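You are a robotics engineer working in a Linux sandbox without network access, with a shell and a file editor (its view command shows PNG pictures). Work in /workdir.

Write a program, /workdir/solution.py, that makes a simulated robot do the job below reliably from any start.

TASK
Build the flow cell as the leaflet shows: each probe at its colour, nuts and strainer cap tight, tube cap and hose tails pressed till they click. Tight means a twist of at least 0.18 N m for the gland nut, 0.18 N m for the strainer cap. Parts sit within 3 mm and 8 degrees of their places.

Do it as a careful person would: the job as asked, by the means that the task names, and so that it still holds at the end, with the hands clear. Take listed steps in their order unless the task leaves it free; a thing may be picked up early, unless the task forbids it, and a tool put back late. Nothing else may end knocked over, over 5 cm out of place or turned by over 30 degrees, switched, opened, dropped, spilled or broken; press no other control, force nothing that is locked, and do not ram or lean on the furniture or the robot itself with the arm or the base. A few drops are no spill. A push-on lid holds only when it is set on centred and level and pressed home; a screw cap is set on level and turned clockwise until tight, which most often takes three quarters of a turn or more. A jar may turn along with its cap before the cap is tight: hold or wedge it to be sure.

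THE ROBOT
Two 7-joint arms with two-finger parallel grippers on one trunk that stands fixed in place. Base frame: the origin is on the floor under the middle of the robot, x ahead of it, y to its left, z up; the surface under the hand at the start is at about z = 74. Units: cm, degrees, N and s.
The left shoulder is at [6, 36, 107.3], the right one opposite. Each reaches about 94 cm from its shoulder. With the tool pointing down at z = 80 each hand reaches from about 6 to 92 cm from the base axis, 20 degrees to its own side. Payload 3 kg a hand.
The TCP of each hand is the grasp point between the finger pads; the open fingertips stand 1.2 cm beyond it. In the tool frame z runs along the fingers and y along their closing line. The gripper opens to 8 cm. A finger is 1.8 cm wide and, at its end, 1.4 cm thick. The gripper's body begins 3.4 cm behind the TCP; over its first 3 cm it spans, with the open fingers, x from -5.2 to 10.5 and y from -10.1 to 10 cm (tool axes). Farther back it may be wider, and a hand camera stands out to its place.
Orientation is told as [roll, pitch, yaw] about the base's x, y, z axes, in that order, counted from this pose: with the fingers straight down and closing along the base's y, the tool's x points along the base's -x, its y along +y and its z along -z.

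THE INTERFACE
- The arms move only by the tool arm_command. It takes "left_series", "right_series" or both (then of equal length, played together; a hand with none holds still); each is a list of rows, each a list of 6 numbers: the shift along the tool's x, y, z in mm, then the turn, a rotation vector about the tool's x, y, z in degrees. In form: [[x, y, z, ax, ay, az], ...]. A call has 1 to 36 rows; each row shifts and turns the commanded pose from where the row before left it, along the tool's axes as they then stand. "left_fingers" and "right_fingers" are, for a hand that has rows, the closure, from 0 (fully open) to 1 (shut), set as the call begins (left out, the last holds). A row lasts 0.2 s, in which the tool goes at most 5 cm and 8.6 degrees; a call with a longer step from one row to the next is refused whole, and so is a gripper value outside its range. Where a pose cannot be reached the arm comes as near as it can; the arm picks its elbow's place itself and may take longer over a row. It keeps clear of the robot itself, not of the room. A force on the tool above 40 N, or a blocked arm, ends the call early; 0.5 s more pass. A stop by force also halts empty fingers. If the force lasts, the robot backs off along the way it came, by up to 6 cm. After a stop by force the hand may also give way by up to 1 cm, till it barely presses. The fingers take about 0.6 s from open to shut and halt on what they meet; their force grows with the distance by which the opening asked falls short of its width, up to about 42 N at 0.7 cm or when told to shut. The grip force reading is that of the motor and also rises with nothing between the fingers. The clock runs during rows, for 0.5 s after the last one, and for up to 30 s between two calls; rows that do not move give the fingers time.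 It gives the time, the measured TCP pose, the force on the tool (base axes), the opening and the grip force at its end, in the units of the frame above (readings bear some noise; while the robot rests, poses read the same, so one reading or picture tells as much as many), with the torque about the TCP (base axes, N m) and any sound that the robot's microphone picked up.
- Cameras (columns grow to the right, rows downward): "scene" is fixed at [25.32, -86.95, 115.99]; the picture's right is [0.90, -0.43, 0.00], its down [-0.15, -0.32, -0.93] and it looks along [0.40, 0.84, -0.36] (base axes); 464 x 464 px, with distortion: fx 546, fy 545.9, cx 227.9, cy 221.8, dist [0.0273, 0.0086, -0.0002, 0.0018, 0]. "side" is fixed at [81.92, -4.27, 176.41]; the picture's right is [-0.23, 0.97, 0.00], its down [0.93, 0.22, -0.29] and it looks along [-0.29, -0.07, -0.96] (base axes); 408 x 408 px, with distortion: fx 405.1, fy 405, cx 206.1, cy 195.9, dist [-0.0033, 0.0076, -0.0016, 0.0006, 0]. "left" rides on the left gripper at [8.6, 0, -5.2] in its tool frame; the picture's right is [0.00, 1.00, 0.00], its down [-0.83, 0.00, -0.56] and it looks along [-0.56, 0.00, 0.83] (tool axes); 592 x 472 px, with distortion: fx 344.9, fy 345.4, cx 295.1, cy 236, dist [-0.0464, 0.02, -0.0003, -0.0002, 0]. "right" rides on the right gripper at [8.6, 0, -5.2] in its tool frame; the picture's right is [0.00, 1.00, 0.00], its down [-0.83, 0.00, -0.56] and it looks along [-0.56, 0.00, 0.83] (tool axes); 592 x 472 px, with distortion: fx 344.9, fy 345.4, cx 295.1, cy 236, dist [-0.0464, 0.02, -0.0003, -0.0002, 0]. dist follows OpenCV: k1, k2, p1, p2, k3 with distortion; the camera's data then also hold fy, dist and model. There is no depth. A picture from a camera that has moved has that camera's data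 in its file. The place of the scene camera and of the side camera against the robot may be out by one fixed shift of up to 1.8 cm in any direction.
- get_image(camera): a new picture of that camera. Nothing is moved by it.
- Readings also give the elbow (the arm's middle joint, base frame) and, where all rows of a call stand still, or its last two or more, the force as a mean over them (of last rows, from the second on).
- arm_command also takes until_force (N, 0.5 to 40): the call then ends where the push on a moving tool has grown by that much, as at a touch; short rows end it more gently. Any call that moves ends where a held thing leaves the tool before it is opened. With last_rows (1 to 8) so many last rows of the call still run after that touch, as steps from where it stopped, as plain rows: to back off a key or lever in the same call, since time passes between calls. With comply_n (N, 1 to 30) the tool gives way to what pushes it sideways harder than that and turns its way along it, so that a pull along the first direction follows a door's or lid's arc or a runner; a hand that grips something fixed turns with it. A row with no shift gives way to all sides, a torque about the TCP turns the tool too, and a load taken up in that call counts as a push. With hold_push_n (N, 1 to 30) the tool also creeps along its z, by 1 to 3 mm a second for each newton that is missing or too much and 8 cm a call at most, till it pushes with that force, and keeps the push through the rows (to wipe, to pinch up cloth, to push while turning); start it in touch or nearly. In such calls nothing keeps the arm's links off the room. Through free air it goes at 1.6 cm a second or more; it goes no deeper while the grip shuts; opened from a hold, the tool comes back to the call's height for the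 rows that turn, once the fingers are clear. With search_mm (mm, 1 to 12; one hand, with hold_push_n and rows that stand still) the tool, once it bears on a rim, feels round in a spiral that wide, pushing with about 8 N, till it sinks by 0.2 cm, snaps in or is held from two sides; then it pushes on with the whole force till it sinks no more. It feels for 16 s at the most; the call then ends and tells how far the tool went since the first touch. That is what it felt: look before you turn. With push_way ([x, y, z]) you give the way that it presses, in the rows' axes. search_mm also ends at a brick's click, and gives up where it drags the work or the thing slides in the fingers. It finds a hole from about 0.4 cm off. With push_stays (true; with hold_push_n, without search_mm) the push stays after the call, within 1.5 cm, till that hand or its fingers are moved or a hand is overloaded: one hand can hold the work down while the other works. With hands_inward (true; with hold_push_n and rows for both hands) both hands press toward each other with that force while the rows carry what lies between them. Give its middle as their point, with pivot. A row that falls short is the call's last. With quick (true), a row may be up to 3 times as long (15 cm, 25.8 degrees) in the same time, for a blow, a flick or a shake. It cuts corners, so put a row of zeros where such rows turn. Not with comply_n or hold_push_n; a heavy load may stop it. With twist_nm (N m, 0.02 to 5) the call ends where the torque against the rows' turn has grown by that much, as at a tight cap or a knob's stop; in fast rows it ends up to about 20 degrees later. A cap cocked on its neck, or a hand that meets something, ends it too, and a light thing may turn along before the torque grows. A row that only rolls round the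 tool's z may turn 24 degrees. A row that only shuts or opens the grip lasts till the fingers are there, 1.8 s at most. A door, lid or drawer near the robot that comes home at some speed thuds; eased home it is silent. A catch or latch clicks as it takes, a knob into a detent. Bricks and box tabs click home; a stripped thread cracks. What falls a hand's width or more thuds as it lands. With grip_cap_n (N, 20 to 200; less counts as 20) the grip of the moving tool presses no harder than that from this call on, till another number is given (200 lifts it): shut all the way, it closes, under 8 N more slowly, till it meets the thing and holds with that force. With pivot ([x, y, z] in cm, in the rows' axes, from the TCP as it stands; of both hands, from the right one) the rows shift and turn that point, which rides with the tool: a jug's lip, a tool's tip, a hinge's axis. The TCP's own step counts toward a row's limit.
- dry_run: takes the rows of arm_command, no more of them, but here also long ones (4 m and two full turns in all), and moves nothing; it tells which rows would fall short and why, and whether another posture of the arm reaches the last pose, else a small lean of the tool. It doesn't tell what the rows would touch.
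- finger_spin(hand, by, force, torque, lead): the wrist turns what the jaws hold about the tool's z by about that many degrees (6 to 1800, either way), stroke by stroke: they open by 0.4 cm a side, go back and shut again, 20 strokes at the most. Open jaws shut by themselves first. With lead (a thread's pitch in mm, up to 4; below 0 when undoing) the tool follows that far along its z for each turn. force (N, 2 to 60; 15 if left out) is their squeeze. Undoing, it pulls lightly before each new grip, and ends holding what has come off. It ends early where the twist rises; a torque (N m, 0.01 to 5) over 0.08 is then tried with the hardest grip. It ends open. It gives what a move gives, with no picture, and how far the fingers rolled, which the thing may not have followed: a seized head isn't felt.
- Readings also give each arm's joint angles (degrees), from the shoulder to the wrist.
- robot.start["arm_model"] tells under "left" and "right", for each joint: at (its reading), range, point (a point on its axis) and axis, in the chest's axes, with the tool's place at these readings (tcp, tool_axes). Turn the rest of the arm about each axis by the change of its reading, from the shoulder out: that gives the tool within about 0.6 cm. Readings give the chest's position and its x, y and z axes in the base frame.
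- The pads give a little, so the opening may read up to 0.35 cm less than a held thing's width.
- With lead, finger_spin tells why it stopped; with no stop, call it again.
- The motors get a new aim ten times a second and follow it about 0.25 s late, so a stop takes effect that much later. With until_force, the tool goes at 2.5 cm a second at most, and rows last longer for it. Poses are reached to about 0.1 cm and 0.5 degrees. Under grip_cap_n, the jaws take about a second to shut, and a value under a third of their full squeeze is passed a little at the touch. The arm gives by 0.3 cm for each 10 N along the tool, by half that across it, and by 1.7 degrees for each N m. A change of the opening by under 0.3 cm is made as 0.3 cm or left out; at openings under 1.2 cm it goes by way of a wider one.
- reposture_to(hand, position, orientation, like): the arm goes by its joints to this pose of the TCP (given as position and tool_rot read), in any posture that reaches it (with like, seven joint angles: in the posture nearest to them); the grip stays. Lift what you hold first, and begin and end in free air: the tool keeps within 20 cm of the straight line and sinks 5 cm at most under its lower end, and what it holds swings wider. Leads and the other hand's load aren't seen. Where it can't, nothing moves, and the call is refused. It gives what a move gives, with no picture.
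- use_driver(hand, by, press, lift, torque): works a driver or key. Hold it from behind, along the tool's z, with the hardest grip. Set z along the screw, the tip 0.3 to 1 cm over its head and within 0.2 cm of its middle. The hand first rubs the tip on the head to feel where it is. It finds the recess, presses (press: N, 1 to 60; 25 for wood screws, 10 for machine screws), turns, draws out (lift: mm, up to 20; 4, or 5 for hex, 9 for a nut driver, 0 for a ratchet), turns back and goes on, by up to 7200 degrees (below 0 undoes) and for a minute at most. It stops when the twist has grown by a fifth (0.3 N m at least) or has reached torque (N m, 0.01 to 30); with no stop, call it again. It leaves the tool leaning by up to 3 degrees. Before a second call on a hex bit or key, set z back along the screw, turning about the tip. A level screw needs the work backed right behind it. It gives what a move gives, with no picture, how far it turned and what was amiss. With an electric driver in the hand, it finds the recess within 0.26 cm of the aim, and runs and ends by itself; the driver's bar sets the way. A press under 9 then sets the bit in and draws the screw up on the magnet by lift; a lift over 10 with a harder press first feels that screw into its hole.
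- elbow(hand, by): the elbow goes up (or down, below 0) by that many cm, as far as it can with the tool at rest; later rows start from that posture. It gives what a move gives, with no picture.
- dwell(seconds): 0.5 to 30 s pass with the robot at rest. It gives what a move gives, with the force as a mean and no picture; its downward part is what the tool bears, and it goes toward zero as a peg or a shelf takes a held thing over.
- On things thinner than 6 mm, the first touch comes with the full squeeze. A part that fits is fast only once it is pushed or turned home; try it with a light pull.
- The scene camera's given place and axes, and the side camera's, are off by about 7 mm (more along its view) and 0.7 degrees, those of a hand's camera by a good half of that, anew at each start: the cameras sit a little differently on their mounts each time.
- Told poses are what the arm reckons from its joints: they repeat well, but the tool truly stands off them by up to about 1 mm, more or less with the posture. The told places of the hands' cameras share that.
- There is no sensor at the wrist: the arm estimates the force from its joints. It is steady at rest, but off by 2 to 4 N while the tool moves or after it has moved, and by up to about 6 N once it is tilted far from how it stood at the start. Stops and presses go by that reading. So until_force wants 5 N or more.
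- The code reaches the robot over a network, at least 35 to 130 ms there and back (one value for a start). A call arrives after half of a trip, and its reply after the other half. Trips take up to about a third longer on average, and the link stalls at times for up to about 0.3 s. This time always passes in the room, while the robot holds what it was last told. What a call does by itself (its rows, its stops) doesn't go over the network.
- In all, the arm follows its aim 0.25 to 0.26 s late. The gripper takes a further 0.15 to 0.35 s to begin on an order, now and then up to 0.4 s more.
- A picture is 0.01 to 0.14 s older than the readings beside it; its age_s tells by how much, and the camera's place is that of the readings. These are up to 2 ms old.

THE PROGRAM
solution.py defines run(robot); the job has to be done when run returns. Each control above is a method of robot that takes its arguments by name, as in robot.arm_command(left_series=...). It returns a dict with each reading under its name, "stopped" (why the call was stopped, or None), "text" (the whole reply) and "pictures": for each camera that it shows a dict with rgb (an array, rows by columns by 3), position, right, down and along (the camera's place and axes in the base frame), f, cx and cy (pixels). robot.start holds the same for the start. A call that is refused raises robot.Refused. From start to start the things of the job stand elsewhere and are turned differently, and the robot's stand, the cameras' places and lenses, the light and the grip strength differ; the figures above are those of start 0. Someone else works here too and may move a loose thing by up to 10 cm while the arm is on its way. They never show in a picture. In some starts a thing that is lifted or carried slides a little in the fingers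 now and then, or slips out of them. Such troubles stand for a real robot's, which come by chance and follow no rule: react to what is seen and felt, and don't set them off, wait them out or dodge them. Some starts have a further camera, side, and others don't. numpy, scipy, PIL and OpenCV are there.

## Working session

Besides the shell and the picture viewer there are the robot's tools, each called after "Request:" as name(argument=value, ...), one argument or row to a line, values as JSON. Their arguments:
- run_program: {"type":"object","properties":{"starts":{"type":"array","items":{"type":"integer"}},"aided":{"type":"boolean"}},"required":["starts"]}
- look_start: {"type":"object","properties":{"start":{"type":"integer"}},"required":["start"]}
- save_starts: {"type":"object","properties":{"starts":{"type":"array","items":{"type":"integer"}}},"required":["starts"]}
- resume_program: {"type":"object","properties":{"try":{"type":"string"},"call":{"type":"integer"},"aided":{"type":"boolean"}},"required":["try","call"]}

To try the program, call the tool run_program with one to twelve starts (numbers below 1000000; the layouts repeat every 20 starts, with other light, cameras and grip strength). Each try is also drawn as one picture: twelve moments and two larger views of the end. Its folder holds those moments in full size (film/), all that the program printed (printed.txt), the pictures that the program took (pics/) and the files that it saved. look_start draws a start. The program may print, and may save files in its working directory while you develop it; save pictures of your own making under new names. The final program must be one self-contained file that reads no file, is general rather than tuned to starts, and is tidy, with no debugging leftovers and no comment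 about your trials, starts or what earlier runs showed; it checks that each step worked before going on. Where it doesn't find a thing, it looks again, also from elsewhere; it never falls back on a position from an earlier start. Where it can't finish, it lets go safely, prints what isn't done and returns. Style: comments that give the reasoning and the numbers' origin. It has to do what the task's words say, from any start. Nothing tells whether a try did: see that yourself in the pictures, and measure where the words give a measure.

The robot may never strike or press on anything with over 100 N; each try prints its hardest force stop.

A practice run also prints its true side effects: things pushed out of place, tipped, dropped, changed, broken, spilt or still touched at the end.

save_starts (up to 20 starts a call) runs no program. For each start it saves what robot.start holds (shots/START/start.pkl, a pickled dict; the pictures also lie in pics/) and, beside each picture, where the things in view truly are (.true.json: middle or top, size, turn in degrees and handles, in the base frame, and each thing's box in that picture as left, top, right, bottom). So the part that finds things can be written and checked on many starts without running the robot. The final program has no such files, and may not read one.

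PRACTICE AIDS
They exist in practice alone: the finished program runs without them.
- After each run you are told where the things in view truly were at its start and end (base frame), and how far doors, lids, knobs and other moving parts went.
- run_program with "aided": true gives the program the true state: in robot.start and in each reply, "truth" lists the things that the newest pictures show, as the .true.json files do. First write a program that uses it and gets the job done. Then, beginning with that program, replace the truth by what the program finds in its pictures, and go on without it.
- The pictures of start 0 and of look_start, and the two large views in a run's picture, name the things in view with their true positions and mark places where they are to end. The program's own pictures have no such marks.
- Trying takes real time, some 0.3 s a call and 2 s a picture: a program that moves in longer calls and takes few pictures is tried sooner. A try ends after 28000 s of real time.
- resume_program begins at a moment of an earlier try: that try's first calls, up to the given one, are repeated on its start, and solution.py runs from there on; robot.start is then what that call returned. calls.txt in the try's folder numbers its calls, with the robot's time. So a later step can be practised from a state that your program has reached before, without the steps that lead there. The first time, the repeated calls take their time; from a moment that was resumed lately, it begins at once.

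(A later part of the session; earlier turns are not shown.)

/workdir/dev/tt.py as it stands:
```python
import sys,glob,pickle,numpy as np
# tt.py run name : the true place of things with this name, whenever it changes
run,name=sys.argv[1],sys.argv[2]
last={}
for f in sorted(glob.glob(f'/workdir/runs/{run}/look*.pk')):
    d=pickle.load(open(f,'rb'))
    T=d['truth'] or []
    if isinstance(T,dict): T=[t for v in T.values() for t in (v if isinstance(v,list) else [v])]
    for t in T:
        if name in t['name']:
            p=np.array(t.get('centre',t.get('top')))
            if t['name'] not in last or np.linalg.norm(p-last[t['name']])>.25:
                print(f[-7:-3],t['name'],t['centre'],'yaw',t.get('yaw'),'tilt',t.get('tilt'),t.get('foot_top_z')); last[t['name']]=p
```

```bash
cd /workdir; python3 dev/falls.py 017 | cut -c1-130
```

```text
162 40 seal          lift     [56. 19. 83.] (70, [51.3, 19.1, 88.0], 0, 5.1)
162 54 seal          REAL     [56. 36. 86.] (70, [51.3, 19.1, 88.0], 0, 18.1)
162 89 seal          lift     [56. 19. 87.] (121, [56.6, 19.1, 87.9], 2, 0.1)
162 105 seal          lift     [56. 36. 81.] (121, [56.6, 19.1, 87.9], 2, 17.3)
162 122 seal          REAL     [58. -6. 89.] (127, [57.6, -1.8, 76.2], 0, 3.8)
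162 146 seal          REAL     [56. 36. 85.] (153, [60.8, 40.8, 74.8], 0, 6.3)
162 184 seal          transit  [56. 18. 89.] (190, [55.4, 14.1, 75.4], 90, 3.6)
162 205 seal          transit  [52. -2. 89.] (211, [51.3, -1.5, 76.3], 90, 0.8)
162 287 seal          transit  [57. 45. 89.] (293, [58.3, 53.5, 74.8], 0, 8.5)
162 352 blue probe    lift     [67. 22. 88.] (368, [67.2, 22.0, 91.6], 0, 0.1)
162 389 yellow probe  transit  [59. -4. 94.] (394, [70.2, 6.4, 75.0], 94, 15.5)
162 455 red probe     lift     [67. 29. 92.] (461, [63.5, 42.5, 75.0], 94, 13.9)
162 472 red probe     lift     [63. 41. 87.] (479, [63.9, 43.0, 75.0], 94, 2.2)
162 519 nut           lift     [62. 17. 80.] (537, [60.6, 21.9, 88.5], 0, 5.3)
162 558 nut           transit  [60. 20. 90.] (564, [60.3, 21.3, 75.8], 0, 0.9)
162 573 nut           lift     [62. 17. 82.] (589, [60.4, 21.3, 88.5], 0, 4.8)
162 607 nut           lift     [62. 17. 82.] (623, [61.8, 16.7, 88.5], 0, 0.0)
162 642 screen        lift     [ 69. -35.  88.] (648, [66.6, -32.4, 75.4], 90, 3.5)
162 730 sight tube    lift     [ 68. -39.  92.] (760, [68.3, -39.1, 92.1], 0, 0.2)
162 745 sight tube    lift     [ 68. -39.  94.] (760, [68.3, -39.1, 92.1], 0, 0.1)
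162 781 float         transit  [ 51. -20.  89.] (787, [50.6, -19.7, 74.9], 0, 0.2)
162 828 tube cap      lift     [ 61. -45.  83.] (843, [63.8, -45.7, 75.2], 0, 3.4)
162 858 tube cap      transit  [ 61. -38.  89.] (864, [59.9, -42.1, 75.2], 180, 4.0)
162 912 hose tail     lift     [ 56. -24.  84.] (919, [52.4, -24.7, 74.9], 90, 3.4)
162 934 hose tail     transit  [ 56. -14.  93.] (940, [53.7, -16.0, 74.9], 90, 3.1)
162 1028 hose tail     lift     [ 49. -21.  84.] None
163 50 seal          lift     [64. 39. 83.] (65, [63.7, 41.8, 74.8], 0, 3.2)
163 81 seal          transit  [69. 11. 89.] (87, [70.0, 20.8, 75.4], 90, 9.5)
163 129 blue probe    lift     [73. 23. 92.] None
163 276 yellow probe  lift     [73. 16. 86.] (292, [73.1, 15.9, 91.6], 0, 0.1)
163 381 yellow probe  lift     [71. -6. 90.] None
163 458 red probe     descent  [ 71. -12.  90.] (464, [71.1, -12.0, 80.2], 0, 0.1)
163 631 nut           transit  [69. 16. 90.] (637, [62.0, 18.4, 76.1], 90, 7.6)
163 701 screen        transit  [72. -6. 92.] (707, [85.7, -0.6, 74.9], 90, 15.0)
163 766 strainer cap  REAL     [ 72. -31.  91.] (781, [71.7, -30.6, 88.8], 0, 0.0)
163 806 sight tube    descent  [ 71. -18.  90.] (811, [71.3, -18.0, 80.6], 0, 0.1)
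163 906 hose tail     lift     [ 61. -27.  79.] None
165 81 seal          transit  [65.  8. 90.] (87, [64.9, 8.9, 74.9], 90, 1.1)
165 96 seal          REAL     [65.  9. 89.] (102, [61.4, 13.5, 74.8], 0, 5.4)
165 114 seal          transit  [62.  3. 89.] (120, [61.2, 6.8, 74.8], 0, 3.9)
165 151 blue probe    transit  [58.  7. 94.] (157, [55.6, 5.3, 75.0], 94, 3.0)
165 215 yellow probe  descent  [56. -4. 90.] (231, [68.1, 35.0, 91.7], 0, 40.5)
165 234 red probe     transit  [66. 23. 94.] (240, [66.4, 18.7, 75.6], 84, 4.4)
165 249 red probe     REAL     [67. 15. 89.] (255, [66.6, 13.7, 75.3], 99, 1.6)
165 299 nut           lift     [62. 30. 82.] (315, [53.5, 43.3, 88.6], 0, 15.6)
165 338 nut           transit  [60.  7. 90.] (344, [61.1, 12.7, 75.3], 0, 6.1)
165 352 nut           lift     [61. 13. 79.] (368, [61.5, 30.0, 88.7], 0, 17.5)
165 407 screen        lift     [ 66. -41.  82.] (423, [66.4, -40.5, 90.0], 0, 0.1)
165 444 strainer cap  lift     [ 60. -25.  80.] (459, [58.6, -27.0, 76.1], 0, 2.6)
165 475 strainer cap  transit  [ 51. -17.  91.] (481, [84.9, -25.6, 75.7], 90, 34.7)
165 531 sight tube    transit  [ 66. -13.  96.] (537, [67.2, -6.9, 76.0], 77, 6.1)
165 581 sight tube    transit  [60. -3. 98.] (587, [59.6, -3.1, 79.4], 91, 0.9)
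165 685 float         transit  [65. -9. 90.] (691, [67.1, -6.8, 74.6], 90, 2.8)
165 864 tube cap      transit  [ 61. -24.  89.] (870, [61.5, -24.8, 75.2], 180, 0.5)
165 922 tube cap      REAL     [60. 24. 82.] (938, [59.8, 24.0, 87.9], 180, 0.2)
165 978 hose tail     transit  [ 57. -23.  92.] (1013, [50.1, -23.7, 75.4], 90, 6.5)
165 1010 hose tail     lift     [ 54. -22.  87.] (1017, [50.1, -23.7, 75.4], 90, 3.8)
168 43 seal          transit  [63.  6. 89.] (49, [62.7, 7.0, 74.8], 0, 1.3)
168 80 seal          transit  [58. 15. 89.] (86, [57.8, 17.0, 75.3], 0, 1.7)
168 118 seal          transit  [60.  1. 89.] (133, [60.9, 7.7, 88.0], 180, 7.1)
168 155 blue probe    transit  [66.  6. 94.] (161, [40.5, -12.6, 1.0], 94, 31.6)
168 269 yellow probe  transit  [62.  2. 94.] (275, [25.7, 11.5, 1.0], 94, 37.9)
168 349 red probe     transit  [56. -5. 95.] (355, [29.2, 4.1, 1.0], 94, 28.7)
168 444 nut           transit  [63. 18. 90.] (450, [64.0, 21.0, 75.8], 180, 3.1)
168 480 nut           transit  [60.  2. 90.] (486, [59.9, 2.0, 76.7], 0, 0.1)
168 496 nut           lift     [60.  2. 85.] (512, [59.8, 2.0, 88.7], 0, 0.1)
168 608 nut           lift     [60. -5. 86.] None
168 740 screen        transit  [ 69. -21.  92.] (746, [69.2, -21.0, 74.9], 90, 0.2)
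168 760 screen        transit  [62. -4. 97.] (766, [81.4, -20.3, 74.9], 90, 25.4)
171 40 seal          lift     [50. 36. 85.] (56, [73.4, 10.1, 88.0], 0, 34.9)
171 115 blue probe    lift     [68. 23. 92.] (130, [68.0, 23.0, 91.7], 0, 0.0)
171 151 yellow probe  transit  [62.  6. 94.] (157, [78.6, 2.8, 75.0], 94, 16.5)
171 212 red probe     lift     [68. 30. 90.] (218, [58.7, 31.6, 75.5], 94, 9.5)
171 232 red probe     transit  [60. 12. 96.] (238, [68.9, 6.4, 75.0], 94, 10.4)
171 292 nut           lift     [59. 22. 86.] (308, [59.7, 15.0, 88.7], 0, 7.4)
171 331 nut           transit  [58. 15. 90.] (337, [58.0, 17.1, 75.8], 0, 2.2)
171 345 nut           lift     [58. 17. 79.] (361, [52.9, 32.5, 88.6], 0, 16.3)
171 416 strainer cap  lift     [ 66. -30.  80.] (432, [65.9, -30.4, 88.8], 0, 0.0)
171 454 sight tube    lift     [ 68. -37.  87.] (487, [68.1, -37.0, 92.1], 0, 0.0)
171 508 float         transit  [ 58. -21.  90.] (514, [60.2, -22.2, 74.6], 90, 2.5)
171 556 tube cap      lift     [ 61. -45.  79.] (572, [61.6, -45.3, 88.0], 0, 0.1)
171 600 hose tail     lift     [73. -9. 80.] None
171 621 hose tail     transit  [ 59. -12.  96.] None
171 691 hose tail     lift     [ 73. -10.  82.] (709, [72.1, -8.9, 88.3], 90, 0.9)
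174 74 seal          transit  [59.  9. 89.] (80, [58.6, 8.1, 74.8], 180, 1.4)
174 104 seal          transit  [59. -1. 89.] (110, [59.1, 0.5, 76.2], 0, 1.2)
174 122 seal          transit  [60. -3. 89.] (128, [60.0, -2.3, 76.2], 0, 0.4)
174 223 seal          lift     [57.  7. 82.] (241, [57.2, 7.2, 88.1], 90, 0.8)
174 274 blue probe    lift     [69. 23. 84.] (281, [68.0, 22.8, 89.9], 12, 1.5)
174 414 yellow probe  transit  [67.  9. 94.] (420, [59.6, 9.2, 75.0], 94, 7.5)
174 470 red probe     transit  [64. 12. 94.] (489, [58.9, 8.3, 88.2], 94, 6.1)
174 492 red probe     transit  [62.  7. 93.] (498, [59.9, 6.6, 75.0], 94, 1.7)
174 513 red probe     transit  [62.  7. 92.] (519, [0.7, 75.8, 1.0], 94, 92.4)
174 609 nut           lift     [63. 31. 79.] (625, [62.9, 23.1, 88.7], 0, 8.2)
174 642 nut           lift     [63. 31. 79.] (658, [63.4, 31.3, 88.6], 0, 0.1)
174 676 screen        lift     [ 69. -43.  82.] (692, [68.6, -42.8, 89.9], 0, 0.1)
174 711 strainer cap  lift     [ 59. -35.  86.] (727, [58.8, -34.9, 88.9], 0, 0.1)
174 746 sight tube    lift     [ 68. -39.  87.] (762, [67.8, -39.0, 92.1], 0, 0.2)
174 783 float         lift     [ 70. -36.  83.] (790, [68.9, -35.9, 75.1], 90, 1.5)
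174 846 tube cap      lift     [ 63. -43.  81.] (862, [62.9, -43.1, 88.0], 0, 0.1)
174 891 hose tail     lift     [ 49. -24.  84.] (898, [50.6, -23.6, 74.9], 90, 1.5)
177 40 seal          lift     [57. 37. 85.] (47, [47.0, 54.3, 74.9], 90, 20.3)
177 75 seal          lift     [50. 33. 85.] (91, [50.3, 33.5, 88.0], 0, 0.4)
177 94 seal          transit  [56.  9. 89.] (100, [56.4, 8.7, 74.8], 0, 0.1)
177 134 seal          lift     [47. 54. 80.] (152, [47.0, 54.3, 88.1], 90, 0.1)
177 155 seal          descent  [48. 45. 81.] (162, [50.9, 43.5, 74.8], 180, 2.9)
177 202 blue probe    lift     [68. 21. 92.] (217, [68.0, 21.4, 91.8], 0, 0.1)
177 220 blue probe    transit  [61. 12. 94.] (226, [60.8, 6.7, 75.0], 94, 5.6)
177 371 red probe     transit  [67. 21. 94.] (377, [64.4, 14.6, 75.5], 94, 6.6)
177 388 red probe     lift     [66. 18. 85.] (395, [64.9, 14.6, 75.5], 94, 3.3)
177 437 nut           lift     [57. 13. 84.] (468, [57.2, 12.7, 88.5], 0, 0.1)
177 452 nut           lift     [57. 13. 80.] (468, [57.2, 12.7, 88.5], 0, 0.1)
177 491 nut           transit  [58.  4. 90.] (497, [64.2, 7.2, 75.6], 90, 6.5)
177 540 nut           transit  [63.  5. 94.] (546, [62.6, 4.4, 77.0], 90, 0.5)
177 631 strainer cap  transit  [50. -7. 91.] (637, [50.7, -10.9, 75.7], 90, 3.6)
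177 700 sight tube    transit  [ 70. -19.  96.] (706, [70.7, -14.6, 75.0], 90, 4.2)
177 752 float         transit  [ 67. -34.  89.] (758, [67.6, -34.8, 75.4], 0, 0.6)
177 766 float         lift     [ 68. -35.  79.] (782, [67.6, -34.9, 88.1], 0, 0.1)
177 829 hose tail     transit  [60. -8. 96.] (835, [67.0, -9.4, 74.9], 90, 7.2)
177 890 hose tail     lift     [ 50. -41.  84.] None
179 40 seal          lift     [50. 40. 87.] (71, [49.6, 40.5, 88.0], 0, 0.1)
179 55 seal          lift     [50. 40. 79.] (71, [49.6, 40.5, 88.0], 0, 0.1)
179 115 seal          transit  [48.  5. 89.] (121, [48.5, 7.9, 74.8], 0, 2.7)
179 129 seal          lift     [48.  8. 78.] (145, [48.6, 7.9, 88.0], 0, 0.1)
179 185 yellow probe  transit  [68. 18. 94.] (191, [74.3, 17.4, 75.0], 94, 6.9)
179 249 red probe     transit  [66. 13. 94.] (255, [40.1, -3.3, 75.0], 94, 30.4)
179 324 nut           lift     [59. 39. 86.] (340, [61.9, 27.6, 88.5], 0, 11.8)
179 397 screen        transit  [ 62. -21.  93.] (403, [62.1, -21.4, 77.2], 0, 0.4)
179 434 strainer cap  transit  [63. -9. 91.] (440, [56.3, -13.3, 75.6], 180, 8.3)
179 465 strainer cap  transit  [67. 11. 93.] (471, [61.7, 19.6, 76.2], 123, 9.9)
179 482 strainer cap  lift     [62. 20. 84.] (489, [52.6, 23.1, 76.2], 90, 9.5)
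179 551 sight tube    transit  [ 67. -20.  96.] (557, [67.5, -22.3, 79.3], 0, 2.0)
179 628 hose tail     transit  [ 61. -13.  94.] (634, [70.3, -13.8, 74.9], 90, 9.0)
179 717 hose tail     transit  [59. -6. 92.] (722, [61.2, -13.1, 74.9], 90, 7.1)
```

```bash
cd /workdir; cat dev/lg.sh; dev/lg.sh 017_start163 28 150 190 | grep -v "^ *[0-9]* *[0-9.]* *[lr] [0-9]* *\[" | head -150
```

```text
#!/bin/bash
# lg.sh run from to
awk -v a=$2 -v b=$3 '$1>=a && $1<=b' /workdir/runs/$1/log.txt | sed "s/left_fingers/lf/; s/right_fingers/rf/; s/99999[0-9]*//; s/0000000[0-9]*//; s/stopped in row/STOP/; s/the force on the tool changed by as much as was asked.*/touch/; s/(left hand): //; s/(right hand): //; s/'//g; s/until_force/uf/; s/grip_cap_n/cap/; s/  */ /g" | cut -c1-${4:-170}
 28 64.7 l 13 {lf: 0.5} [70.04 -6.01 94.58] [ -0.2 10.1 -90. ] F [-0.6 0.6 1.1] T -0.01 g 4.0 0.1 
 29 64.7 look left [70.03 -5.97 94.58]
 30 67.0 l 8 {lf: 0.75} [70.21 -6.15 90.88] [ -0.2 5.1 -44.9] F [-1. 1.5 1.1] T -0.03 g 2.0 0.1 
 31 67.0 look left [70.2 -6.11 90.87]
 31 67.0 = calibrate [ 8.51 -0.15 -4.83] fit[ 70.06 -6.03 -88.67 0.02 -0.15 -0.1 0.42 0.05 -0.27 -0.43] sh0.88
 31 67.0 = find_leaflet fit[ 87.07 -11.93 -10.41] sh0.91
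 31 67.0 = find_tray fit[66.69 22.96 -0.06] sh0.59
 31 67.0 = find_tray fit[ 68.53 -36.81 2.2 ] sh0.65
 31 67.0 = label_colours blue yellow red
 31 67.0 = find_parts <blue probe [73.15 22.99 74.6 ] ax[-0. 0.01 1. ] sh0.64> <yellow probe [73.14 16.04 74.59] ax[-0. 0. 1.] sh0.64> <red probe [73.11 30.11 74.59] ax[ 0.01 -0.01 1. ] sh0.
 31 67.0 = find_parts 
 31 67.0 >> search 
 31 67.0 ## SEAT the seal at probe port 1
 31 67.0 >> fetch [1.4 left [57.47 36.29 76.09] [-90. 0.] gap2.9] the seal at probe port 1
 32 99.8 l 11 {lf: 0.6375} [57.6 36.19 88.56] [ 0.3 -0.3 -90.1] F [ 0. -0.2 1.3] T -0.04 g 2.9 0.0 
 33 101.2 l 4 {lf: 0.6375} [57.6 36.15 81.03] [ 0.2 -0.1 -89.9] F [-0.6 0.2 0.7] T 0.0 g 2.9 0.0 
 34 101.2 look left [57.55 36.22 80.99]
 34 101.2 = relocate None
 34 101.2 !! fetch the seal is no longer where it was
 34 101.2 >> review [57.47 36.29 74.92]
 37 104.7 look left [57.91 36.7 94.98]
 39 108.3 look left [57.04 36.55 94.97]
 41 111.4 look left [57.07 35.84 94.9 ]
 41 111.4 = relocate <blue probe [73.01 23.15 74.6 ] ax[ 0.02 -0.01 1. ] sh0.46>
 41 111.4 = relocate <red probe [73.07 30.09 74.6 ] ax[ 0.01 -0. 1. ] sh0.60>
 41 111.4 = relocate <seal [72.93 36.44 74.18] ax[-0.02 0. 1. ] sh0.92>
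 41 111.4 = relocate <seal [68.76 22.48 74.63] ax[-0.01 0.01 1. ] sh0.91>
 41 111.4 = relocate <nut [62.4 25.28 74.56] ax[-0.02 0.01 1. ] sh0.87>
 41 111.4 = relocate <nut [67.3 14.58 74.58] ax[-0.01 -0. 1. ] sh0.88>
 41 111.4 = relocate <nut [68.01 31.48 74.58] ax[-0.02 0. 1. ] sh0.84>
 41 111.4 = find_parts <seal [63.74 38.72 74.12] ax[-0.02 -0. 1. ] sh0.92>
 41 111.4 = find_parts 
 41 111.4 >> fetch [1.1 left [63.71 38.72 76.09] [-15. 0.] gap2.9] the seal at probe port 1
 42 115.0 l 8 {lf: 0.6375} [63.75 38.54 88.52] [ 0.2 0.4 -15.2] F [-1.4 0.9 0.2] T -0.06 g 2.9 0.1 
 43 116.3 l 4 {lf: 0.6375} [63.65 38.62 81. ] [ 0. 0.2 -15. ] F [-1.3 0. 0.4] T 0.12 g 2.9 0.0 
 44 116.3 look left [63.6 38.7 80.97]
 44 116.3 = relocate <seal [63.68 38.73 74.11] ax[-0.02 -0. 1. ] sh0.81>
 45 117.7 l 3 {lf: 0.6375} [63.68 38.6 79.71] [ 0. 0.2 -15. ] F [-1.1 0. 0.9] T 0.08 g 2.9 0.0 
 46 119.9 l 8 {uf: 10} [63.66 38.62 76.12] [ 0. 0.2 -15. ] F [-0.8 -0.2 2. ] T 0.05 g 2.9 0.0 
 46 119.9 = lower 0.00
 47 121.6 l 1 {cap: 20, lf: 1.0} [63.69 38.65 76.11] [ 0. 0.2 -15. ] F [-0.8 0.4 1.4] T 0.03 g 1.65 17.6 
 49 123.8 l 2 {lf: 0.66875} [63.71 38.65 82.95] [ 0. 0.2 -15. ] F [-0.8 -0.2 1.6] T -0.08 g 2.66 0.1 
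 50 125.9 l 2 {lf: 1.0} [63.73 38.65 82.95] [ 0. 0.2 -15. ] F [-1. -0.1 1.3] T -0.1 g 0.0 0.0 
 50 125.9 ## DROP seal lift 0.67 [63.68 38.73 82.93]
 50 125.9 !! fetch the seal slipped out of the left hand
 50 125.9 >> review [63.68 38.73 82.93]
 53 130.9 look left [64.08 39.17 94.95]
 55 134.0 look left [63.38 39.27 94.9 ]
 57 137.3 look left [63.2 38.45 94.93]
 57 137.3 = relocate <blue probe [73.09 23.17 74.59] ax[ 0.01 -0.01 1. ] sh0.57>
 57 137.3 = relocate <red probe [73.11 30.13 74.59] ax[ 0. -0.01 1. ] sh0.63>
 57 137.3 = relocate <seal [72.95 36.45 74.17] ax[-0.03 0.01 1. ] sh0.91>
 57 137.3 = relocate <seal [68.76 22.5 74.61] ax[-0.02 0.01 1. ] sh0.92>
 57 137.3 = relocate <nut [62.38 25.31 74.57] ax[-0.01 0.01 1. ] sh0.89>
 57 137.3 = relocate <nut [68. 31.5 74.57] ax[-0.02 0. 1. ] sh0.83>
 57 137.3 = find_parts <seal [63.8 38.64 74.12] ax[-0.01 -0. 1. ] sh0.91>
 57 137.3 = find_parts 
 57 137.3 ## FORCED DRAG behind <seal [63.8 38.64 74.12] ax[-0.01 -0. 1. ] sh0.91> <seal [63.8 42.64 74.12] ax[-0.01 -0. 1. ] sh0.91>
 57 137.3 >> drag [-74.7 left [63.79 36. 75.56] [-90. 0.] gap0.0]
 58 143.1 l 15 {lf: 1.0} [63.82 35.9 88.53] [ -0.2 0.1 -90.2] F [-0.5 0.3 2.1] T 0.03 g 0.0 0.1 
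 59 144.7 l 5 {cap: 20, lf: 1.0} [63.85 35.94 79.12] [ -0.1 0. -90.1] F [0.2 0.1 0.2] T 0.02 g 0.0 0.0 
 60 148.0 l 14 {uf: 6} [63.82 35.96 75.72] [ -0.1 0. -90.1] F [-0.7 1. 1.6] T 0.04 g 0.0 0.0 
 60 148.0 = lower 0.00
 61 150.4 l 9 {uf: 18} [63.89 39.87 75.62] [ -0.1 0. -90.1] F [-0.9 -0.6 1.2] T -0.12 g 0.0 0.0 
 61 150.4 = lower 0.00
 62 151.6 >> review [63.79 42.64 74.92]
 65 155.7 look left [63.87 43.21 94.92]
 67 158.8 look left [63.24 42.73 94.94]
 69 161.8 look left [63.46 42.1 94.86]
 69 161.8 = relocate <red probe [73.12 30.1 74.6 ] ax[-0. 0. 1.] sh0.61>
 69 161.8 = relocate <seal [72.94 36.45 74.18] ax[-0.03 0.01 1. ] sh0.92>
 69 161.8 = relocate <nut [67.98 31.51 74.6 ] ax[-0.02 0.01 1. ] sh0.83>
 69 161.8 = find_parts <seal [63.81 41.89 74.13] ax[-0.02 -0. 1. ] sh0.92>
 69 161.8 = find_parts 
 69 161.8 >> fetch [1.1 left [63.79 41.89 76.1 ] [-15. 0.] gap2.9] the seal at probe port 1
 70 165.5 l 10 {lf: 0.6375} [63.8 41.82 88.51] [ -0.1 0. -15.2] F [-0.8 0. 0.6] T 0.05 g 2.9 0.0 
 71 166.8 l 4 {lf: 0.6375} [63.83 41.83 81.09] [ -0.1 -0.1 -15.1] F [-0.2 0.3 0.8] T -0.03 g 2.9 0.0 
 72 166.8 look left [63.79 41.92 81.06]
 72 166.8 = relocate <seal [63.78 41.87 74.12] ax[-0.02 -0. 1. ] sh0.82>
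 73 168.2 l 3 {lf: 0.6375} [63.79 41.82 79.61] [ -0.1 -0.1 -15. ] F [-0.2 0. 0.7] T 0.04 g 2.9 0.0 
 74 170.4 l 8 {uf: 10} [63.74 41.73 76.12] [ -0.1 0. -15.1] F [-0.1 0.7 1.3] T 0.04 g 2.9 0.1 
 74 170.4 = lower 0.00
 75 172.0 l 1 {cap: 20, lf: 1.0} [63.74 41.74 76.11] [ -0.1 0. -15.1] F [-0.3 1.2 0.8] T 0.05 g 1.66 18.1 
 78 174.9 look left [63.74 41.87 89.25]
 78 174.9 = refit_held <seal [-0.03 -0.01 1.87] ax[-0. -0. -1.] sh0.58>
 78 174.9 >> insert [1.4 left [70.86 0.05 81.11] [-45. -0.] gap2.9] the seal at probe port 1
 80 177.9 l 2 {lf: 0.6675} [68.91 11.34 89.14] [ -0.1 0.3 -36.7] F [-1.5 0.7 1.1] T 0.09 g 2.66 0.1 thud 
 81 180.1 l 2 {lf: 1.0} [68.9 11.35 89.15] [ -0.2 0.2 -37.2] F [-2. 0.4 1. ] T 0.14 g 0.0 0.0 
 81 180.1 ## DROP seal transit 0.75 [68.85 11.43 89.13]
 81 180.1 !! insert the seal slipped out of the left hand
 81 180.1 >> review [68.85 11.43 89.13]
 83 183.9 look left [69.3 11.72 94.92]
 85 187.0 look left [68.69 12.07 94.95]
 87 190.1 look left [68.29 11.36 94.99]
 87 190.1 = relocate <blue probe [73.23 23.13 74.58] ax[-0.01 -0.01 1. ] sh0.65>
 87 190.1 = relocate <yellow probe [73.19 16.05 74.58] ax[-0. 0. 1.] sh0.71>
 87 190.1 = relocate <seal [68.79 22.48 74.59] ax[-0.02 -0.01 1. ] sh0.89>
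 87 190.1 = relocate <nut [62.38 25.29 74.54] ax[-0. -0.01 1. ] sh0.89>
 87 190.1 = relocate <nut [67.31 14.57 74.55] ax[-0.01 0. 1. ] sh0.84>
 87 190.1 = relocate <nut [68.01 31.51 74.57] ax[-0.01 -0.01 1. ] sh0.86>
 87 190.1 = find_parts <seal [69.82 20.09 75.43] ax[0.34 0.94 0.01] sh0.87>
 87 190.1 = find_parts 
 87 190.1 ## FORCED DRAG top <seal [69.82 20.09 75.43] ax[0.34 0.94 0.01] sh0.87> <seal [69.82 24.09 75.43] ax[0.34 0.94 0.01] sh0.87>
 87 190.1 >> drag [97.0 right [70.12 20.46 77.4 ] [-180. 36.] gap0.0]
 89 205.7 r 23 {rf: 1.0} [70.11 20.39 88.77] [ 0.2 36.3 -179.9] F [0.8 0. 0. ] T -0.12 g 0.0 28.5 
 90 207.1 r 4 {cap: 20, rf: 1.0} [70.16 20.38 80.83] [ 0. 36.1 179.8] F [ 1. 0. -0.1] T -0.01 g 0.0 28.4 
 91 210.5 r 14 {uf: 6} [70.14 20.42 77.7 ] [ 0. 36.1 179.7] F [1.2 0.2 2.3] T 0.04 g 0.0 28.8 
 91 210.5 = lower 0.00
 92 212.1 r 6 {uf: 18} [70.76 21.71 77.51] [ -0.1 36.2 179.8] F [0.2 0.3 1.2] T -0.12 g 0.0 28.8 OUT-OF-REACH
 92 212.1 = lower 1.25
 93 213.2 >> review [70.1 24.84 75.44]
 97 224.0 look left [70.31 25.45 94.95]
 99 227.1 look left [69.61 25.14 94.87]
 101 230.2 look left [69.66 24.47 94.98]
 101 230.2 = relocate <blue probe [73.12 23.08 74.57] ax[0. 0. 1.] sh0.65>
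 101 230.2 = relocate <yellow probe [73.13 16.08 74.56] ax[ 0. -0. 1.] sh0.65>
 101 230.2 = relocate <red probe [73.18 30.09 74.58] ax[-0. 0. 1.] sh0.71>
 101 230.2 = relocate <seal [72.95 36.47 74.15] ax[-0.03 -0.01 1. ] sh0.90>
 101 230.2 = relocate <nut [62.37 25.3 74.54] ax[-0. -0. 1.] sh0.82>
 101 230.2 = relocate <nut [67.28 14.56 74.55] ax[-0.01 0.01 1. ] sh0.78>
 101 230.2 = relocate <nut [68.01 31.53 74.53] ax[-0.01 -0.01 1. ] sh0.86>
 101 230.2 = relocate <seal [68.78 22.49 74.57] ax[-0.02 -0. 1. ] sh0.90>
 101 230.2 = find_parts <seal [69.63 20.15 75.36] ax[0.33 0.94 0.03] sh0.75>
 101 230.2 = find_parts 
 101 230.2 >> fetch [3.2 left [72.91 36.55 76.28] [-90. -12.] gap2.9] the seal at probe port 1
 102 236.1 l 17 {lf: 0.6375} [72.97 36.43 88.64] [ 0.2 -12.3 -90.3] F [ 0. -1.3 1.4] T -0.01 g 2.9 0.1 
 103 237.5 l 4 {lf: 0.6375} [72.97 36.4 81.28] [ 0.2 -12.3 -90. ] F [-0.4 0.3 1.7] T -0.06 g 2.9 0.1 
 104 237.5 look left [72.93 36.48 81.25]
 104 237.5 = relocate <seal [72.9 36.52 74.14] ax[-0.02 -0. 1. ] sh0.84>
 105 238.9 l 3 {lf: 0.6375} [72.89 36.59 79.79] [ -0.3 -11.6 -82. ] F [-1.4 -0.3 1.3] T 0.01 g 2.9 0.1 
 106 241.1 l 8 {uf: 10} [72.87 36.55 76.29] [ -0.3 -11.6 -82. ] F [-0.8 -0.7 2. ] T 0.09 g 2.9 0.0 
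 106 241.1 = lower 0.00
 107 242.6 l 1 {cap: 20, lf: 1.0} [72.88 36.56 76.3 ] [ -0.3 -11.6 -82. ] F [-1. -0.4 1.9] T 0.12 g 1.62 17.9 
 110 245.7 look left [72.93 36.6 89.41]
 110 245.7 = refit_held <seal [ 0.33 -0. 2.09] ax[-0.21 -0. -0.98] sh0.66>
 110 245.7 >> insert [0.9 left [70.81 0.1 81.21] [-45. -12.] gap2.9] the seal at probe port 1
 113 249.8 look left [70.64 0.15 84.5 ]
 113 249.8 = refit_held <seal [0.33 0. 2.09] ax[-0.21 0. -0.98] sh0.64>
 113 249.8 = refit_block [70.02 -5.99 0. ] fit[-0. -0. -0.1] sh0.76
 114 251.8 l 3 {uf: 12} [70.83 0. 82.33] [ -0.3 -11.6 -44.8] F [-0.2 0.2 1.2] T -0.01 g 1.6 17.5 
 115 251.8 look left [70.78 0.07 82.3 ]
 115 251.8 = refit_held <seal [0.34 0. 2.09] ax[-0.21 0. -0.98] sh0.65>
 115 251.8 = refit_block [70. -5.99 0. ] fit[ 0. -0.02 0. ] sh0.71
 116 253.6 l 5 {uf: 8} [70.79 0. 81.42] [ 0.3 -12. -45. ] F [-1.7 1.2 5.2] T -0.01 g 1.62 18.0 
 116 253.6 = lower 0.00
 117 255.2 l 1 {lf: 0.6375} [70.78 0. 81.42] [ 0.3 -11.9 -45. ] F [-0.1 -0.3 1. ] T -0.02 g 2.91 0.1 
 118 256.6 >> inspect the seal at probe port 1
 119 256.6 look left [70.76 0.11 86.15]
 119 256.6 = refit_block [70.01 -6. 0. ] fit[ 0.01 0.02 -0.04] sh0.79
 119 256.6 = find_in_port <seal [70.87 0.01 79.2 ] ax[-0. -0.01 1. ] sh0.82>
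```

```bash
cd /workdir; dev/lg.sh 017_start163 120 165 200; python3 dev/tt.py 017_start163 acidity | head -30; python3 dev/tt.py 017_start163 seal | head -40
```

```text
 120 272.6 l 1 [70.8 -0. 88.62] [ -0.2 -12.1 -44.8] F [-0.7 0.4 0.3] T 0.01 g 2.91 0.1 
 121 274.4 l 6 {lf: 0.6625} [73.33 22.99 88.52] [ -0.5 0. -30.3] F [-0.9 0.1 1.7] T 0.01 g 2.61 0.1 
 122 275.6 l 3 {lf: 0.6625} [73.31 22.97 86.5 ] [ -0.3 0. -30.3] F [0.5 0.2 0.3] T -0.07 g 2.61 0.0 
 123 275.6 look left [73.27 23.03 86.47]
 123 275.6 = relocate <blue probe [73.15 23.1 74.56] ax[-0.01 0. 1. ] sh0.58>
 124 277.1 l 3 {lf: 0.6625} [73.09 23.05 85.11] [ 0.2 0. -29.8] F [-0.2 1.8 1.3] T 0.02 g 2.61 0.0 
 125 279.3 l 8 {uf: 10} [73.15 23.07 81.6 ] [ 0.2 0. -29.8] F [0.4 1. 1.5] T 0.06 g 2.61 0.0 
 125 279.3 = lower 0.00
 126 280.4 l 1 {cap: 200, lf: 1.0} [73.16 23.07 81.59] [ 0.2 0. -29.8] F [0.5 0.8 1.4] T 0.06 g 1.47 36.8 
 127 281.8 l 4 [73.07 23.03 88.2 ] [ 0.1 0.1 -29.8] F [-0.3 -0.5 0.6] T -0.06 g 1.47 36.9 
 128 282.8 l 2 {lf: 0.69125} [73.11 23. 92.28] [ 0.1 0.1 -29.8] F [-0.1 0.2 0.3] T -0.01 g 2.46 0.1 
 129 284.2 l 2 {lf: 1.0} [73.09 22.99 92.3 ] [ 0.2 0. -29.8] F [-0.2 0.2 0.2] T -0.03 g 0.0 28.8 
 129 284.2 ## DROP blue probe lift 0.97 [73.05 23.06 92.27]
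 129 284.2 !! fetch the blue probe slipped out of the left hand
 129 284.2 >> review [73.05 23.06 92.27]
 130 288.2 l 17 [73.66 23.32 94.96] [ -0.2 11.7 -150.2] F [0.3 0.2 0.3] T 0.0 g 0.0 28.9 
 131 288.2 look left [73.62 23.39 94.93]
 132 291.3 l 12 [72.93 23.52 94.94] [ 0.1 11.7 -75.1] F [-0.1 0.6 0.7] T -0.01 g 0.0 29.1 
 133 291.3 look left [72.88 23.59 94.9 ]
 134 294.6 l 13 [72.51 22.83 95. ] [ 0.4 11.9 15.1] F [-1.2 1.1 -0.2] T 0.1 g 0.0 28.9 
 135 294.6 look left [72.46 22.9 94.97]
 135 294.6 = relocate <yellow probe [73.17 16.13 74.55] ax[ 0. -0.01 1. ] sh0.64>
 135 294.6 = relocate <red probe [73.19 30.1 74.57] ax[-0.01 -0. 1. ] sh0.70>
 135 294.6 = relocate <nut [62.38 25.3 74.55] ax[ 0. -0. 1.] sh0.89>
 135 294.6 = relocate <nut [67.3 14.57 74.56] ax[-0.01 0.01 1. ] sh0.80>
 135 294.6 = relocate <nut [68. 31.55 74.51] ax[-0.01 -0.02 1. ] sh0.82>
 135 294.6 = relocate <seal [68.79 22.5 74.59] ax[-0.02 -0. 1. ] sh0.90>
 135 294.6 = relocate <seal [68.78 22.5 74.58] ax[-0.01 0. 1. ] sh0.91>
 135 294.6 = find_parts <blue probe [73.2 23.07 74.58] ax[-0. -0. 1.] sh0.67>
 135 294.6 = find_parts 
 135 294.6 >> review [68.78 22.5 75.39]
 136 321.3 l 17 [69.02 23.05 94.98] [ -0.3 12.1 -105.1] F [-0.4 0.6 1.4] T 0.0 g 0.0 28.5 
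 137 321.3 look left [68.98 23.12 94.94]
 138 324.4 l 12 [68.37 22.77 94.97] [ -0.3 11.8 -30.4] F [-0.6 0.3 -0.1] T 0.05 g 0.0 28.7 
 139 324.4 look left [68.32 22.84 94.92]
 140 327.5 l 12 [68.36 22.03 94.93] [ 0.3 11.9 45.1] F [-0.4 0.5 0.1] T 0.0 g 0.0 29.0 
 141 327.5 look left [68.31 22.1 94.89]
 141 327.5 = relocate <yellow probe [73.14 16.07 74.54] ax[0. 0. 1.] sh0.64>
 141 327.5 = relocate <red probe [73.11 30.07 74.58] ax[0.01 0. 1. ] sh0.69>
 141 327.5 = relocate <nut [62.38 25.29 74.53] ax[-0. -0. 1.] sh0.87>
 141 327.5 = relocate <nut [67.29 14.54 74.55] ax[-0.01 0.02 1. ] sh0.82>
 141 327.5 = relocate <nut [68.02 31.54 74.51] ax[-0.02 -0.02 1. ] sh0.86>
 141 327.5 = relocate <seal [68.78 22.48 74.59] ax[-0.02 0. 1. ] sh0.90>
 141 327.5 = relocate <seal [68.78 22.48 74.58] ax[-0.02 0. 1. ] sh0.90>
 141 327.5 = relocate <blue probe [73.15 23.04 74.57] ax[0. 0. 1.] sh0.64>
 141 327.5 = find_parts 
 141 327.5 = find_parts 
 141 327.5 >> review [68.77 22.48 75.39]
 142 353.4 l 21 [69.07 22.99 94.95] [ 0.2 11.8 -105.2] F [-0.3 0.5 0.1] T 0.03 g 0.0 28.5 
 143 353.4 look left [69.01 23.06 94.91]
 144 356.5 l 12 [68.29 22.68 95.01] [ 0. 12.3 -30.1] F [-0.6 -0.1 0.6] T -0.05 g 0.0 28.9 
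 145 356.5 look left [68.23 22.74 94.97]
 146 360.6 l 17 [68.78 21.84 94.89] [ 0.1 12.2 90. ] F [-0.5 0.4 1. ] T -0.05 g 0.0 28.6 
 147 360.6 look left [68.73 21.91 94.85]
 147 360.6 = relocate <yellow probe [73.17 16.08 74.56] ax[-0. 0. 1.] sh0.67>
 147 360.6 = relocate <red probe [73.16 30.06 74.56] ax[0. 0.01 1. ] sh0.69>
 147 360.6 = relocate <nut [62.39 25.3 74.54] ax[-0. -0. 1.] sh0.88>
 147 360.6 = relocate <nut [67.32 14.52 74.54] ax[-0.02 0.02 1. ] sh0.76>
 147 360.6 = relocate <nut [68.04 31.55 74.52] ax[-0.02 -0.02 1. ] sh0.82>
 147 360.6 = relocate <seal [68.81 22.48 74.58] ax[-0.02 0. 1. ] sh0.91>
 147 360.6 = relocate <seal [68.8 22.48 74.58] ax[-0.02 0. 1. ] sh0.91>
 147 360.6 = relocate <blue probe [73.18 23.05 74.56] ax[-0. 0. 1.] sh0.66>
 147 360.6 = find_parts 
 147 360.6 = find_parts 
 147 360.6 >> review [68.79 22.48 75.38]
 148 385.2 l 35 [69.38 22.39 95.08] [ 0. 11.9 -179.9] F [-0.2 1.2 1.5] T -0.01 g 0.0 28.6 
 149 385.2 look left [69.34 22.46 95.04]
 150 388.2 l 12 [69.01 22.97 94.9 ] [ 0.1 12.2 -105. ] F [-0.1 1.1 2.1] T 0.03 g 0.0 28.1 
 151 388.2 look left [68.97 23.05 94.86]
 152 391.3 l 12 [68.35 22.68 95. ] [ 0.1 12.1 -30.1] F [-0.1 0.6 0.6] T 0.01 g 0.0 29.0 
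 153 391.3 look left [68.3 22.75 94.96]
 153 391.3 = relocate <yellow probe [73.18 16.1 74.57] ax[-0. -0. 1.] sh0.63>
 153 391.3 = relocate <red probe [73.18 30.09 74.58] ax[-0. 0. 1.] sh0.70>
 153 391.3 = relocate <nut [62.37 25.3 74.57] ax[0.01 0. 1. ] sh0.92>
 153 391.3 = relocate <nut [67.3 14.57 74.57] ax[-0.01 0.02 1. ] sh0.85>
 153 391.3 = relocate <nut [68.04 31.56 74.53] ax[-0.02 -0.03 1. ] sh0.86>
 153 391.3 = relocate <seal [68.8 22.5 74.6] ax[-0.02 0. 1. ] sh0.91>
 153 391.3 = relocate <seal [68.79 22.5 74.6 ] ax[-0.02 0. 1. ] sh0.90>
 153 391.3 = relocate <blue probe [73.19 23.07 74.58] ax[-0. -0. 1.] sh0.69>
 153 391.3 = find_parts 
 153 391.3 = find_parts 
 153 391.3 >> review [68.78 22.5 75.4 ]
 154 416.9 l 17 [69.31 22.76 95.04] [ 0. 11.7 -150. ] F [0.3 0.8 1.1] T -0.01 g 0.0 28.5 
 155 416.9 look left [69.27 22.83 95. ]
 156 419.9 l 12 [68.7 22.97 94.96] [ 0. 11.7 -75.4] F [-0.9 0.4 0.2] T 0.03 g 0.0 29.4 
 157 419.9 look left [68.65 23.03 94.91]
 158 423.0 l 12 [68.21 22.45 94.91] [ 0.5 12. 0. ] F [-0.1 0.7 1.7] T 0.0 g 0.0 28.6 
 159 423.0 look left [68.17 22.51 94.87]
 159 423.0 = relocate <yellow probe [73.16 16.12 74.56] ax[ 0. -0.01 1. ] sh0.64>
 159 423.0 = relocate <red probe [73.21 30.09 74.57] ax[-0.01 0. 1. ] sh0.71>
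 159 423.0 = relocate <nut [62.37 25.3 74.55] ax[ 0. -0. 1.] sh0.90>
 159 423.0 = relocate <nut [67.3 14.57 74.56] ax[-0.01 0.01 1. ] sh0.81>
 159 423.0 = relocate <nut [67.99 31.54 74.52] ax[-0.01 -0.02 1. ] sh0.87>
 159 423.0 = relocate <seal [68.8 22.48 74.6 ] ax[-0.02 0.01 1. ] sh0.90>
 159 423.0 = relocate <seal [68.8 22.48 74.59] ax[-0.02 0.01 1. ] sh0.90>
 159 423.0 = relocate <blue probe [73.19 23.09 74.59] ax[-0. -0. 1.] sh0.67>
 159 423.0 = find_parts 
 159 423.0 = find_parts 
 159 423.0 >> review [68.78 22.49 75.4 ]
 160 447.5 l 21 [69.36 22.66 95.02] [ 0. 11.8 -149.7] F [-0.6 0. 0.5] T -0.08 g 0.0 28.5 
 161 447.5 look left [69.32 22.73 94.97]
 162 450.4 l 11 [68.68 23.05 94.94] [ -0.2 11.9 -75.2] F [-1. 2. 1.2] T -0.01 g 0.0 29.0 
 163 450.4 look left [68.63 23.12 94.88]
 164 454.5 l 17 [68.42 21.96 94.99] [ 0.1 11.9 45.1] F [-0.6 -0.9 0.6] T -0.04 g 0.0 28.9 
 165 454.5 look left [68.37 22.03 94.95]
 165 454.5 = relocate <yellow probe [73.18 16.08 74.58] ax[-0. 0. 1.] sh0.64>
 165 454.5 = relocate <red probe [73.22 30.08 74.58] ax[-0.01 0. 1. ] sh0.71>
 165 454.5 = relocate <nut [62.39 25.31 74.55] ax[-0. -0.01 1. ] sh0.86>
 165 454.5 = relocate <nut [67.3 14.56 74.57] ax[-0.01 0.02 1. ] sh0.84>
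 165 454.5 = relocate <nut [67.99 31.52 74.55] ax[-0. -0.01 1. ] sh0.87>
 165 454.5 = relocate <seal [68.79 22.5 74.6 ] ax[-0.01 0. 1. ] sh0.90>
 165 454.5 = relocate <seal [68.79 22.5 74.6 ] ax[-0.01 0. 1. ] sh0.90>
 165 454.5 = relocate <blue probe [73.2 23.08 74.59] ax[-0.01 -0. 1. ] sh0.70>
 165 454.5 = find_parts 
 165 454.5 = find_parts 
 165 454.5 >> review [68.78 22.5 75.4 ]
0003 acidity probe [73.1, 23.0, 78.9] yaw -90.0 tilt 0 [74.5, 83.4]
0258 acidity probe [73.2, 23.0, 91.7] yaw -87.0 tilt 0 [87.3, 96.2]
0261 acidity probe [70.9, -0.1, 87.5] yaw -65.0 tilt 0 [83.1, 92.0]
0263 acidity probe [70.9, -0.2, 85.6] yaw -65.0 tilt 0 [81.1, 90.0]
0267 acidity probe [70.9, -0.1, 81.0] yaw -66.0 tilt 0 [76.5, 85.4]
0003 probe seal [68.7, 22.4, 75.3] yaw -117.0 tilt 0 [74.5, 76.1]
0003 probe seal [57.4, 36.2, 74.8] yaw 26.0 tilt 0 [74.0, 75.6]
0003 probe seal [72.9, 36.4, 74.8] yaw 141.0 tilt 0 [74.0, 75.6]
0005 probe seal [68.7, 22.4, 75.3] yaw -117.0 tilt 0 [74.5, 76.1]
0005 probe seal [57.4, 36.2, 74.8] yaw 26.0 tilt 0 [74.0, 75.6]
0005 probe seal [72.9, 36.4, 74.8] yaw 141.0 tilt 0 [74.0, 75.6]
0007 probe seal [68.7, 22.4, 75.3] yaw -117.0 tilt 0 [74.5, 76.1]
0007 probe seal [57.4, 36.2, 74.8] yaw 26.0 tilt 0 [74.0, 75.6]
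0007 probe seal [72.9, 36.4, 74.8] yaw 141.0 tilt 0 [74.0, 75.6]
0009 probe seal [68.7, 22.4, 75.3] yaw -117.0 tilt 0 [74.5, 76.1]
0009 probe seal [57.4, 36.2, 74.8] yaw 26.0 tilt 0 [74.0, 75.6]
0009 probe seal [72.9, 36.4, 74.8] yaw 141.0 tilt 0 [74.0, 75.6]
0012 probe seal [68.7, 22.4, 75.3] yaw -117.0 tilt 0 [74.5, 76.1]
0012 probe seal [57.4, 36.2, 74.8] yaw 26.0 tilt 0 [74.0, 75.6]
0012 probe seal [72.9, 36.4, 74.8] yaw 141.0 tilt 0 [74.0, 75.6]
0014 probe seal [68.7, 22.4, 75.3] yaw -117.0 tilt 0 [74.5, 76.1]
0014 probe seal [57.4, 36.2, 74.8] yaw 26.0 tilt 0 [74.0, 75.6]
0014 probe seal [72.9, 36.4, 74.8] yaw 141.0 tilt 0 [74.0, 75.6]
0016 probe seal [68.7, 22.4, 75.3] yaw -117.0 tilt 0 [74.5, 76.1]
0016 probe seal [57.4, 36.2, 74.8] yaw 26.0 tilt 0 [74.0, 75.6]
0016 probe seal [72.9, 36.4, 74.8] yaw 141.0 tilt 0 [74.0, 75.6]
0018 probe seal [68.7, 22.4, 75.3] yaw -117.0 tilt 0 [74.5, 76.1]
0018 probe seal [57.4, 36.2, 74.8] yaw 26.0 tilt 0 [74.0, 75.6]
0018 probe seal [72.9, 36.4, 74.8] yaw 141.0 tilt 0 [74.0, 75.6]
0020 probe seal [68.7, 22.4, 75.3] yaw -117.0 tilt 0 [74.5, 76.1]
0020 probe seal [57.4, 36.2, 74.8] yaw 26.0 tilt 0 [74.0, 75.6]
0020 probe seal [72.9, 36.4, 74.8] yaw 141.0 tilt 0 [74.0, 75.6]
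0022 probe seal [68.7, 22.4, 75.3] yaw -117.0 tilt 0 [74.5, 76.1]
0022 probe seal [57.4, 36.2, 74.8] yaw 26.0 tilt 0 [74.0, 75.6]
0022 probe seal [72.9, 36.4, 74.8] yaw 141.0 tilt 0 [74.0, 75.6]
0024 probe seal [68.7, 22.4, 75.3] yaw -117.0 tilt 0 [74.5, 76.1]
0024 probe seal [57.4, 36.2, 74.8] yaw 26.0 tilt 0 [74.0, 75.6]
0024 probe seal [72.9, 36.4, 74.8] yaw 141.0 tilt 0 [74.0, 75.6]
0027 probe seal [68.7, 22.4, 75.3] yaw -117.0 tilt 0 [74.5, 76.1]
0027 probe seal [57.4, 36.2, 74.8] yaw 26.0 tilt 0 [74.0, 75.6]
0027 probe seal [72.9, 36.4, 74.8] yaw 141.0 tilt 0 [74.0, 75.6]
0029 probe seal [68.7, 22.4, 75.3] yaw -117.0 tilt 0 [74.5, 76.1]
0029 probe seal [57.4, 36.2, 74.8] yaw 26.0 tilt 0 [74.0, 75.6]
0029 probe seal [72.9, 36.4, 74.8] yaw 141.0 tilt 0 [74.0, 75.6]
0031 probe seal [68.7, 22.4, 75.3] yaw -117.0 tilt 0 [74.5, 76.1]Traceback (most recent call last):
  File "/workdir/dev/tt.py", line 13, in <module>
    print(f[-7:-3],t['name'],t['centre'],'yaw',t.get('yaw'),'tilt',t.get('tilt'),t.get('foot_top_z')); last[t['name']]=p
    ~~~~~^^^^^^^^^^^^^^^^^^^^^^^^^^^^^^^^^^^^^^^^^^^^^^^^^^^^^^^^^^^^^^^^^^^^^^^^^^^^^^^^^^^^^^^^^^^^
BrokenPipeError: [Errno 32] Broken pipe
```

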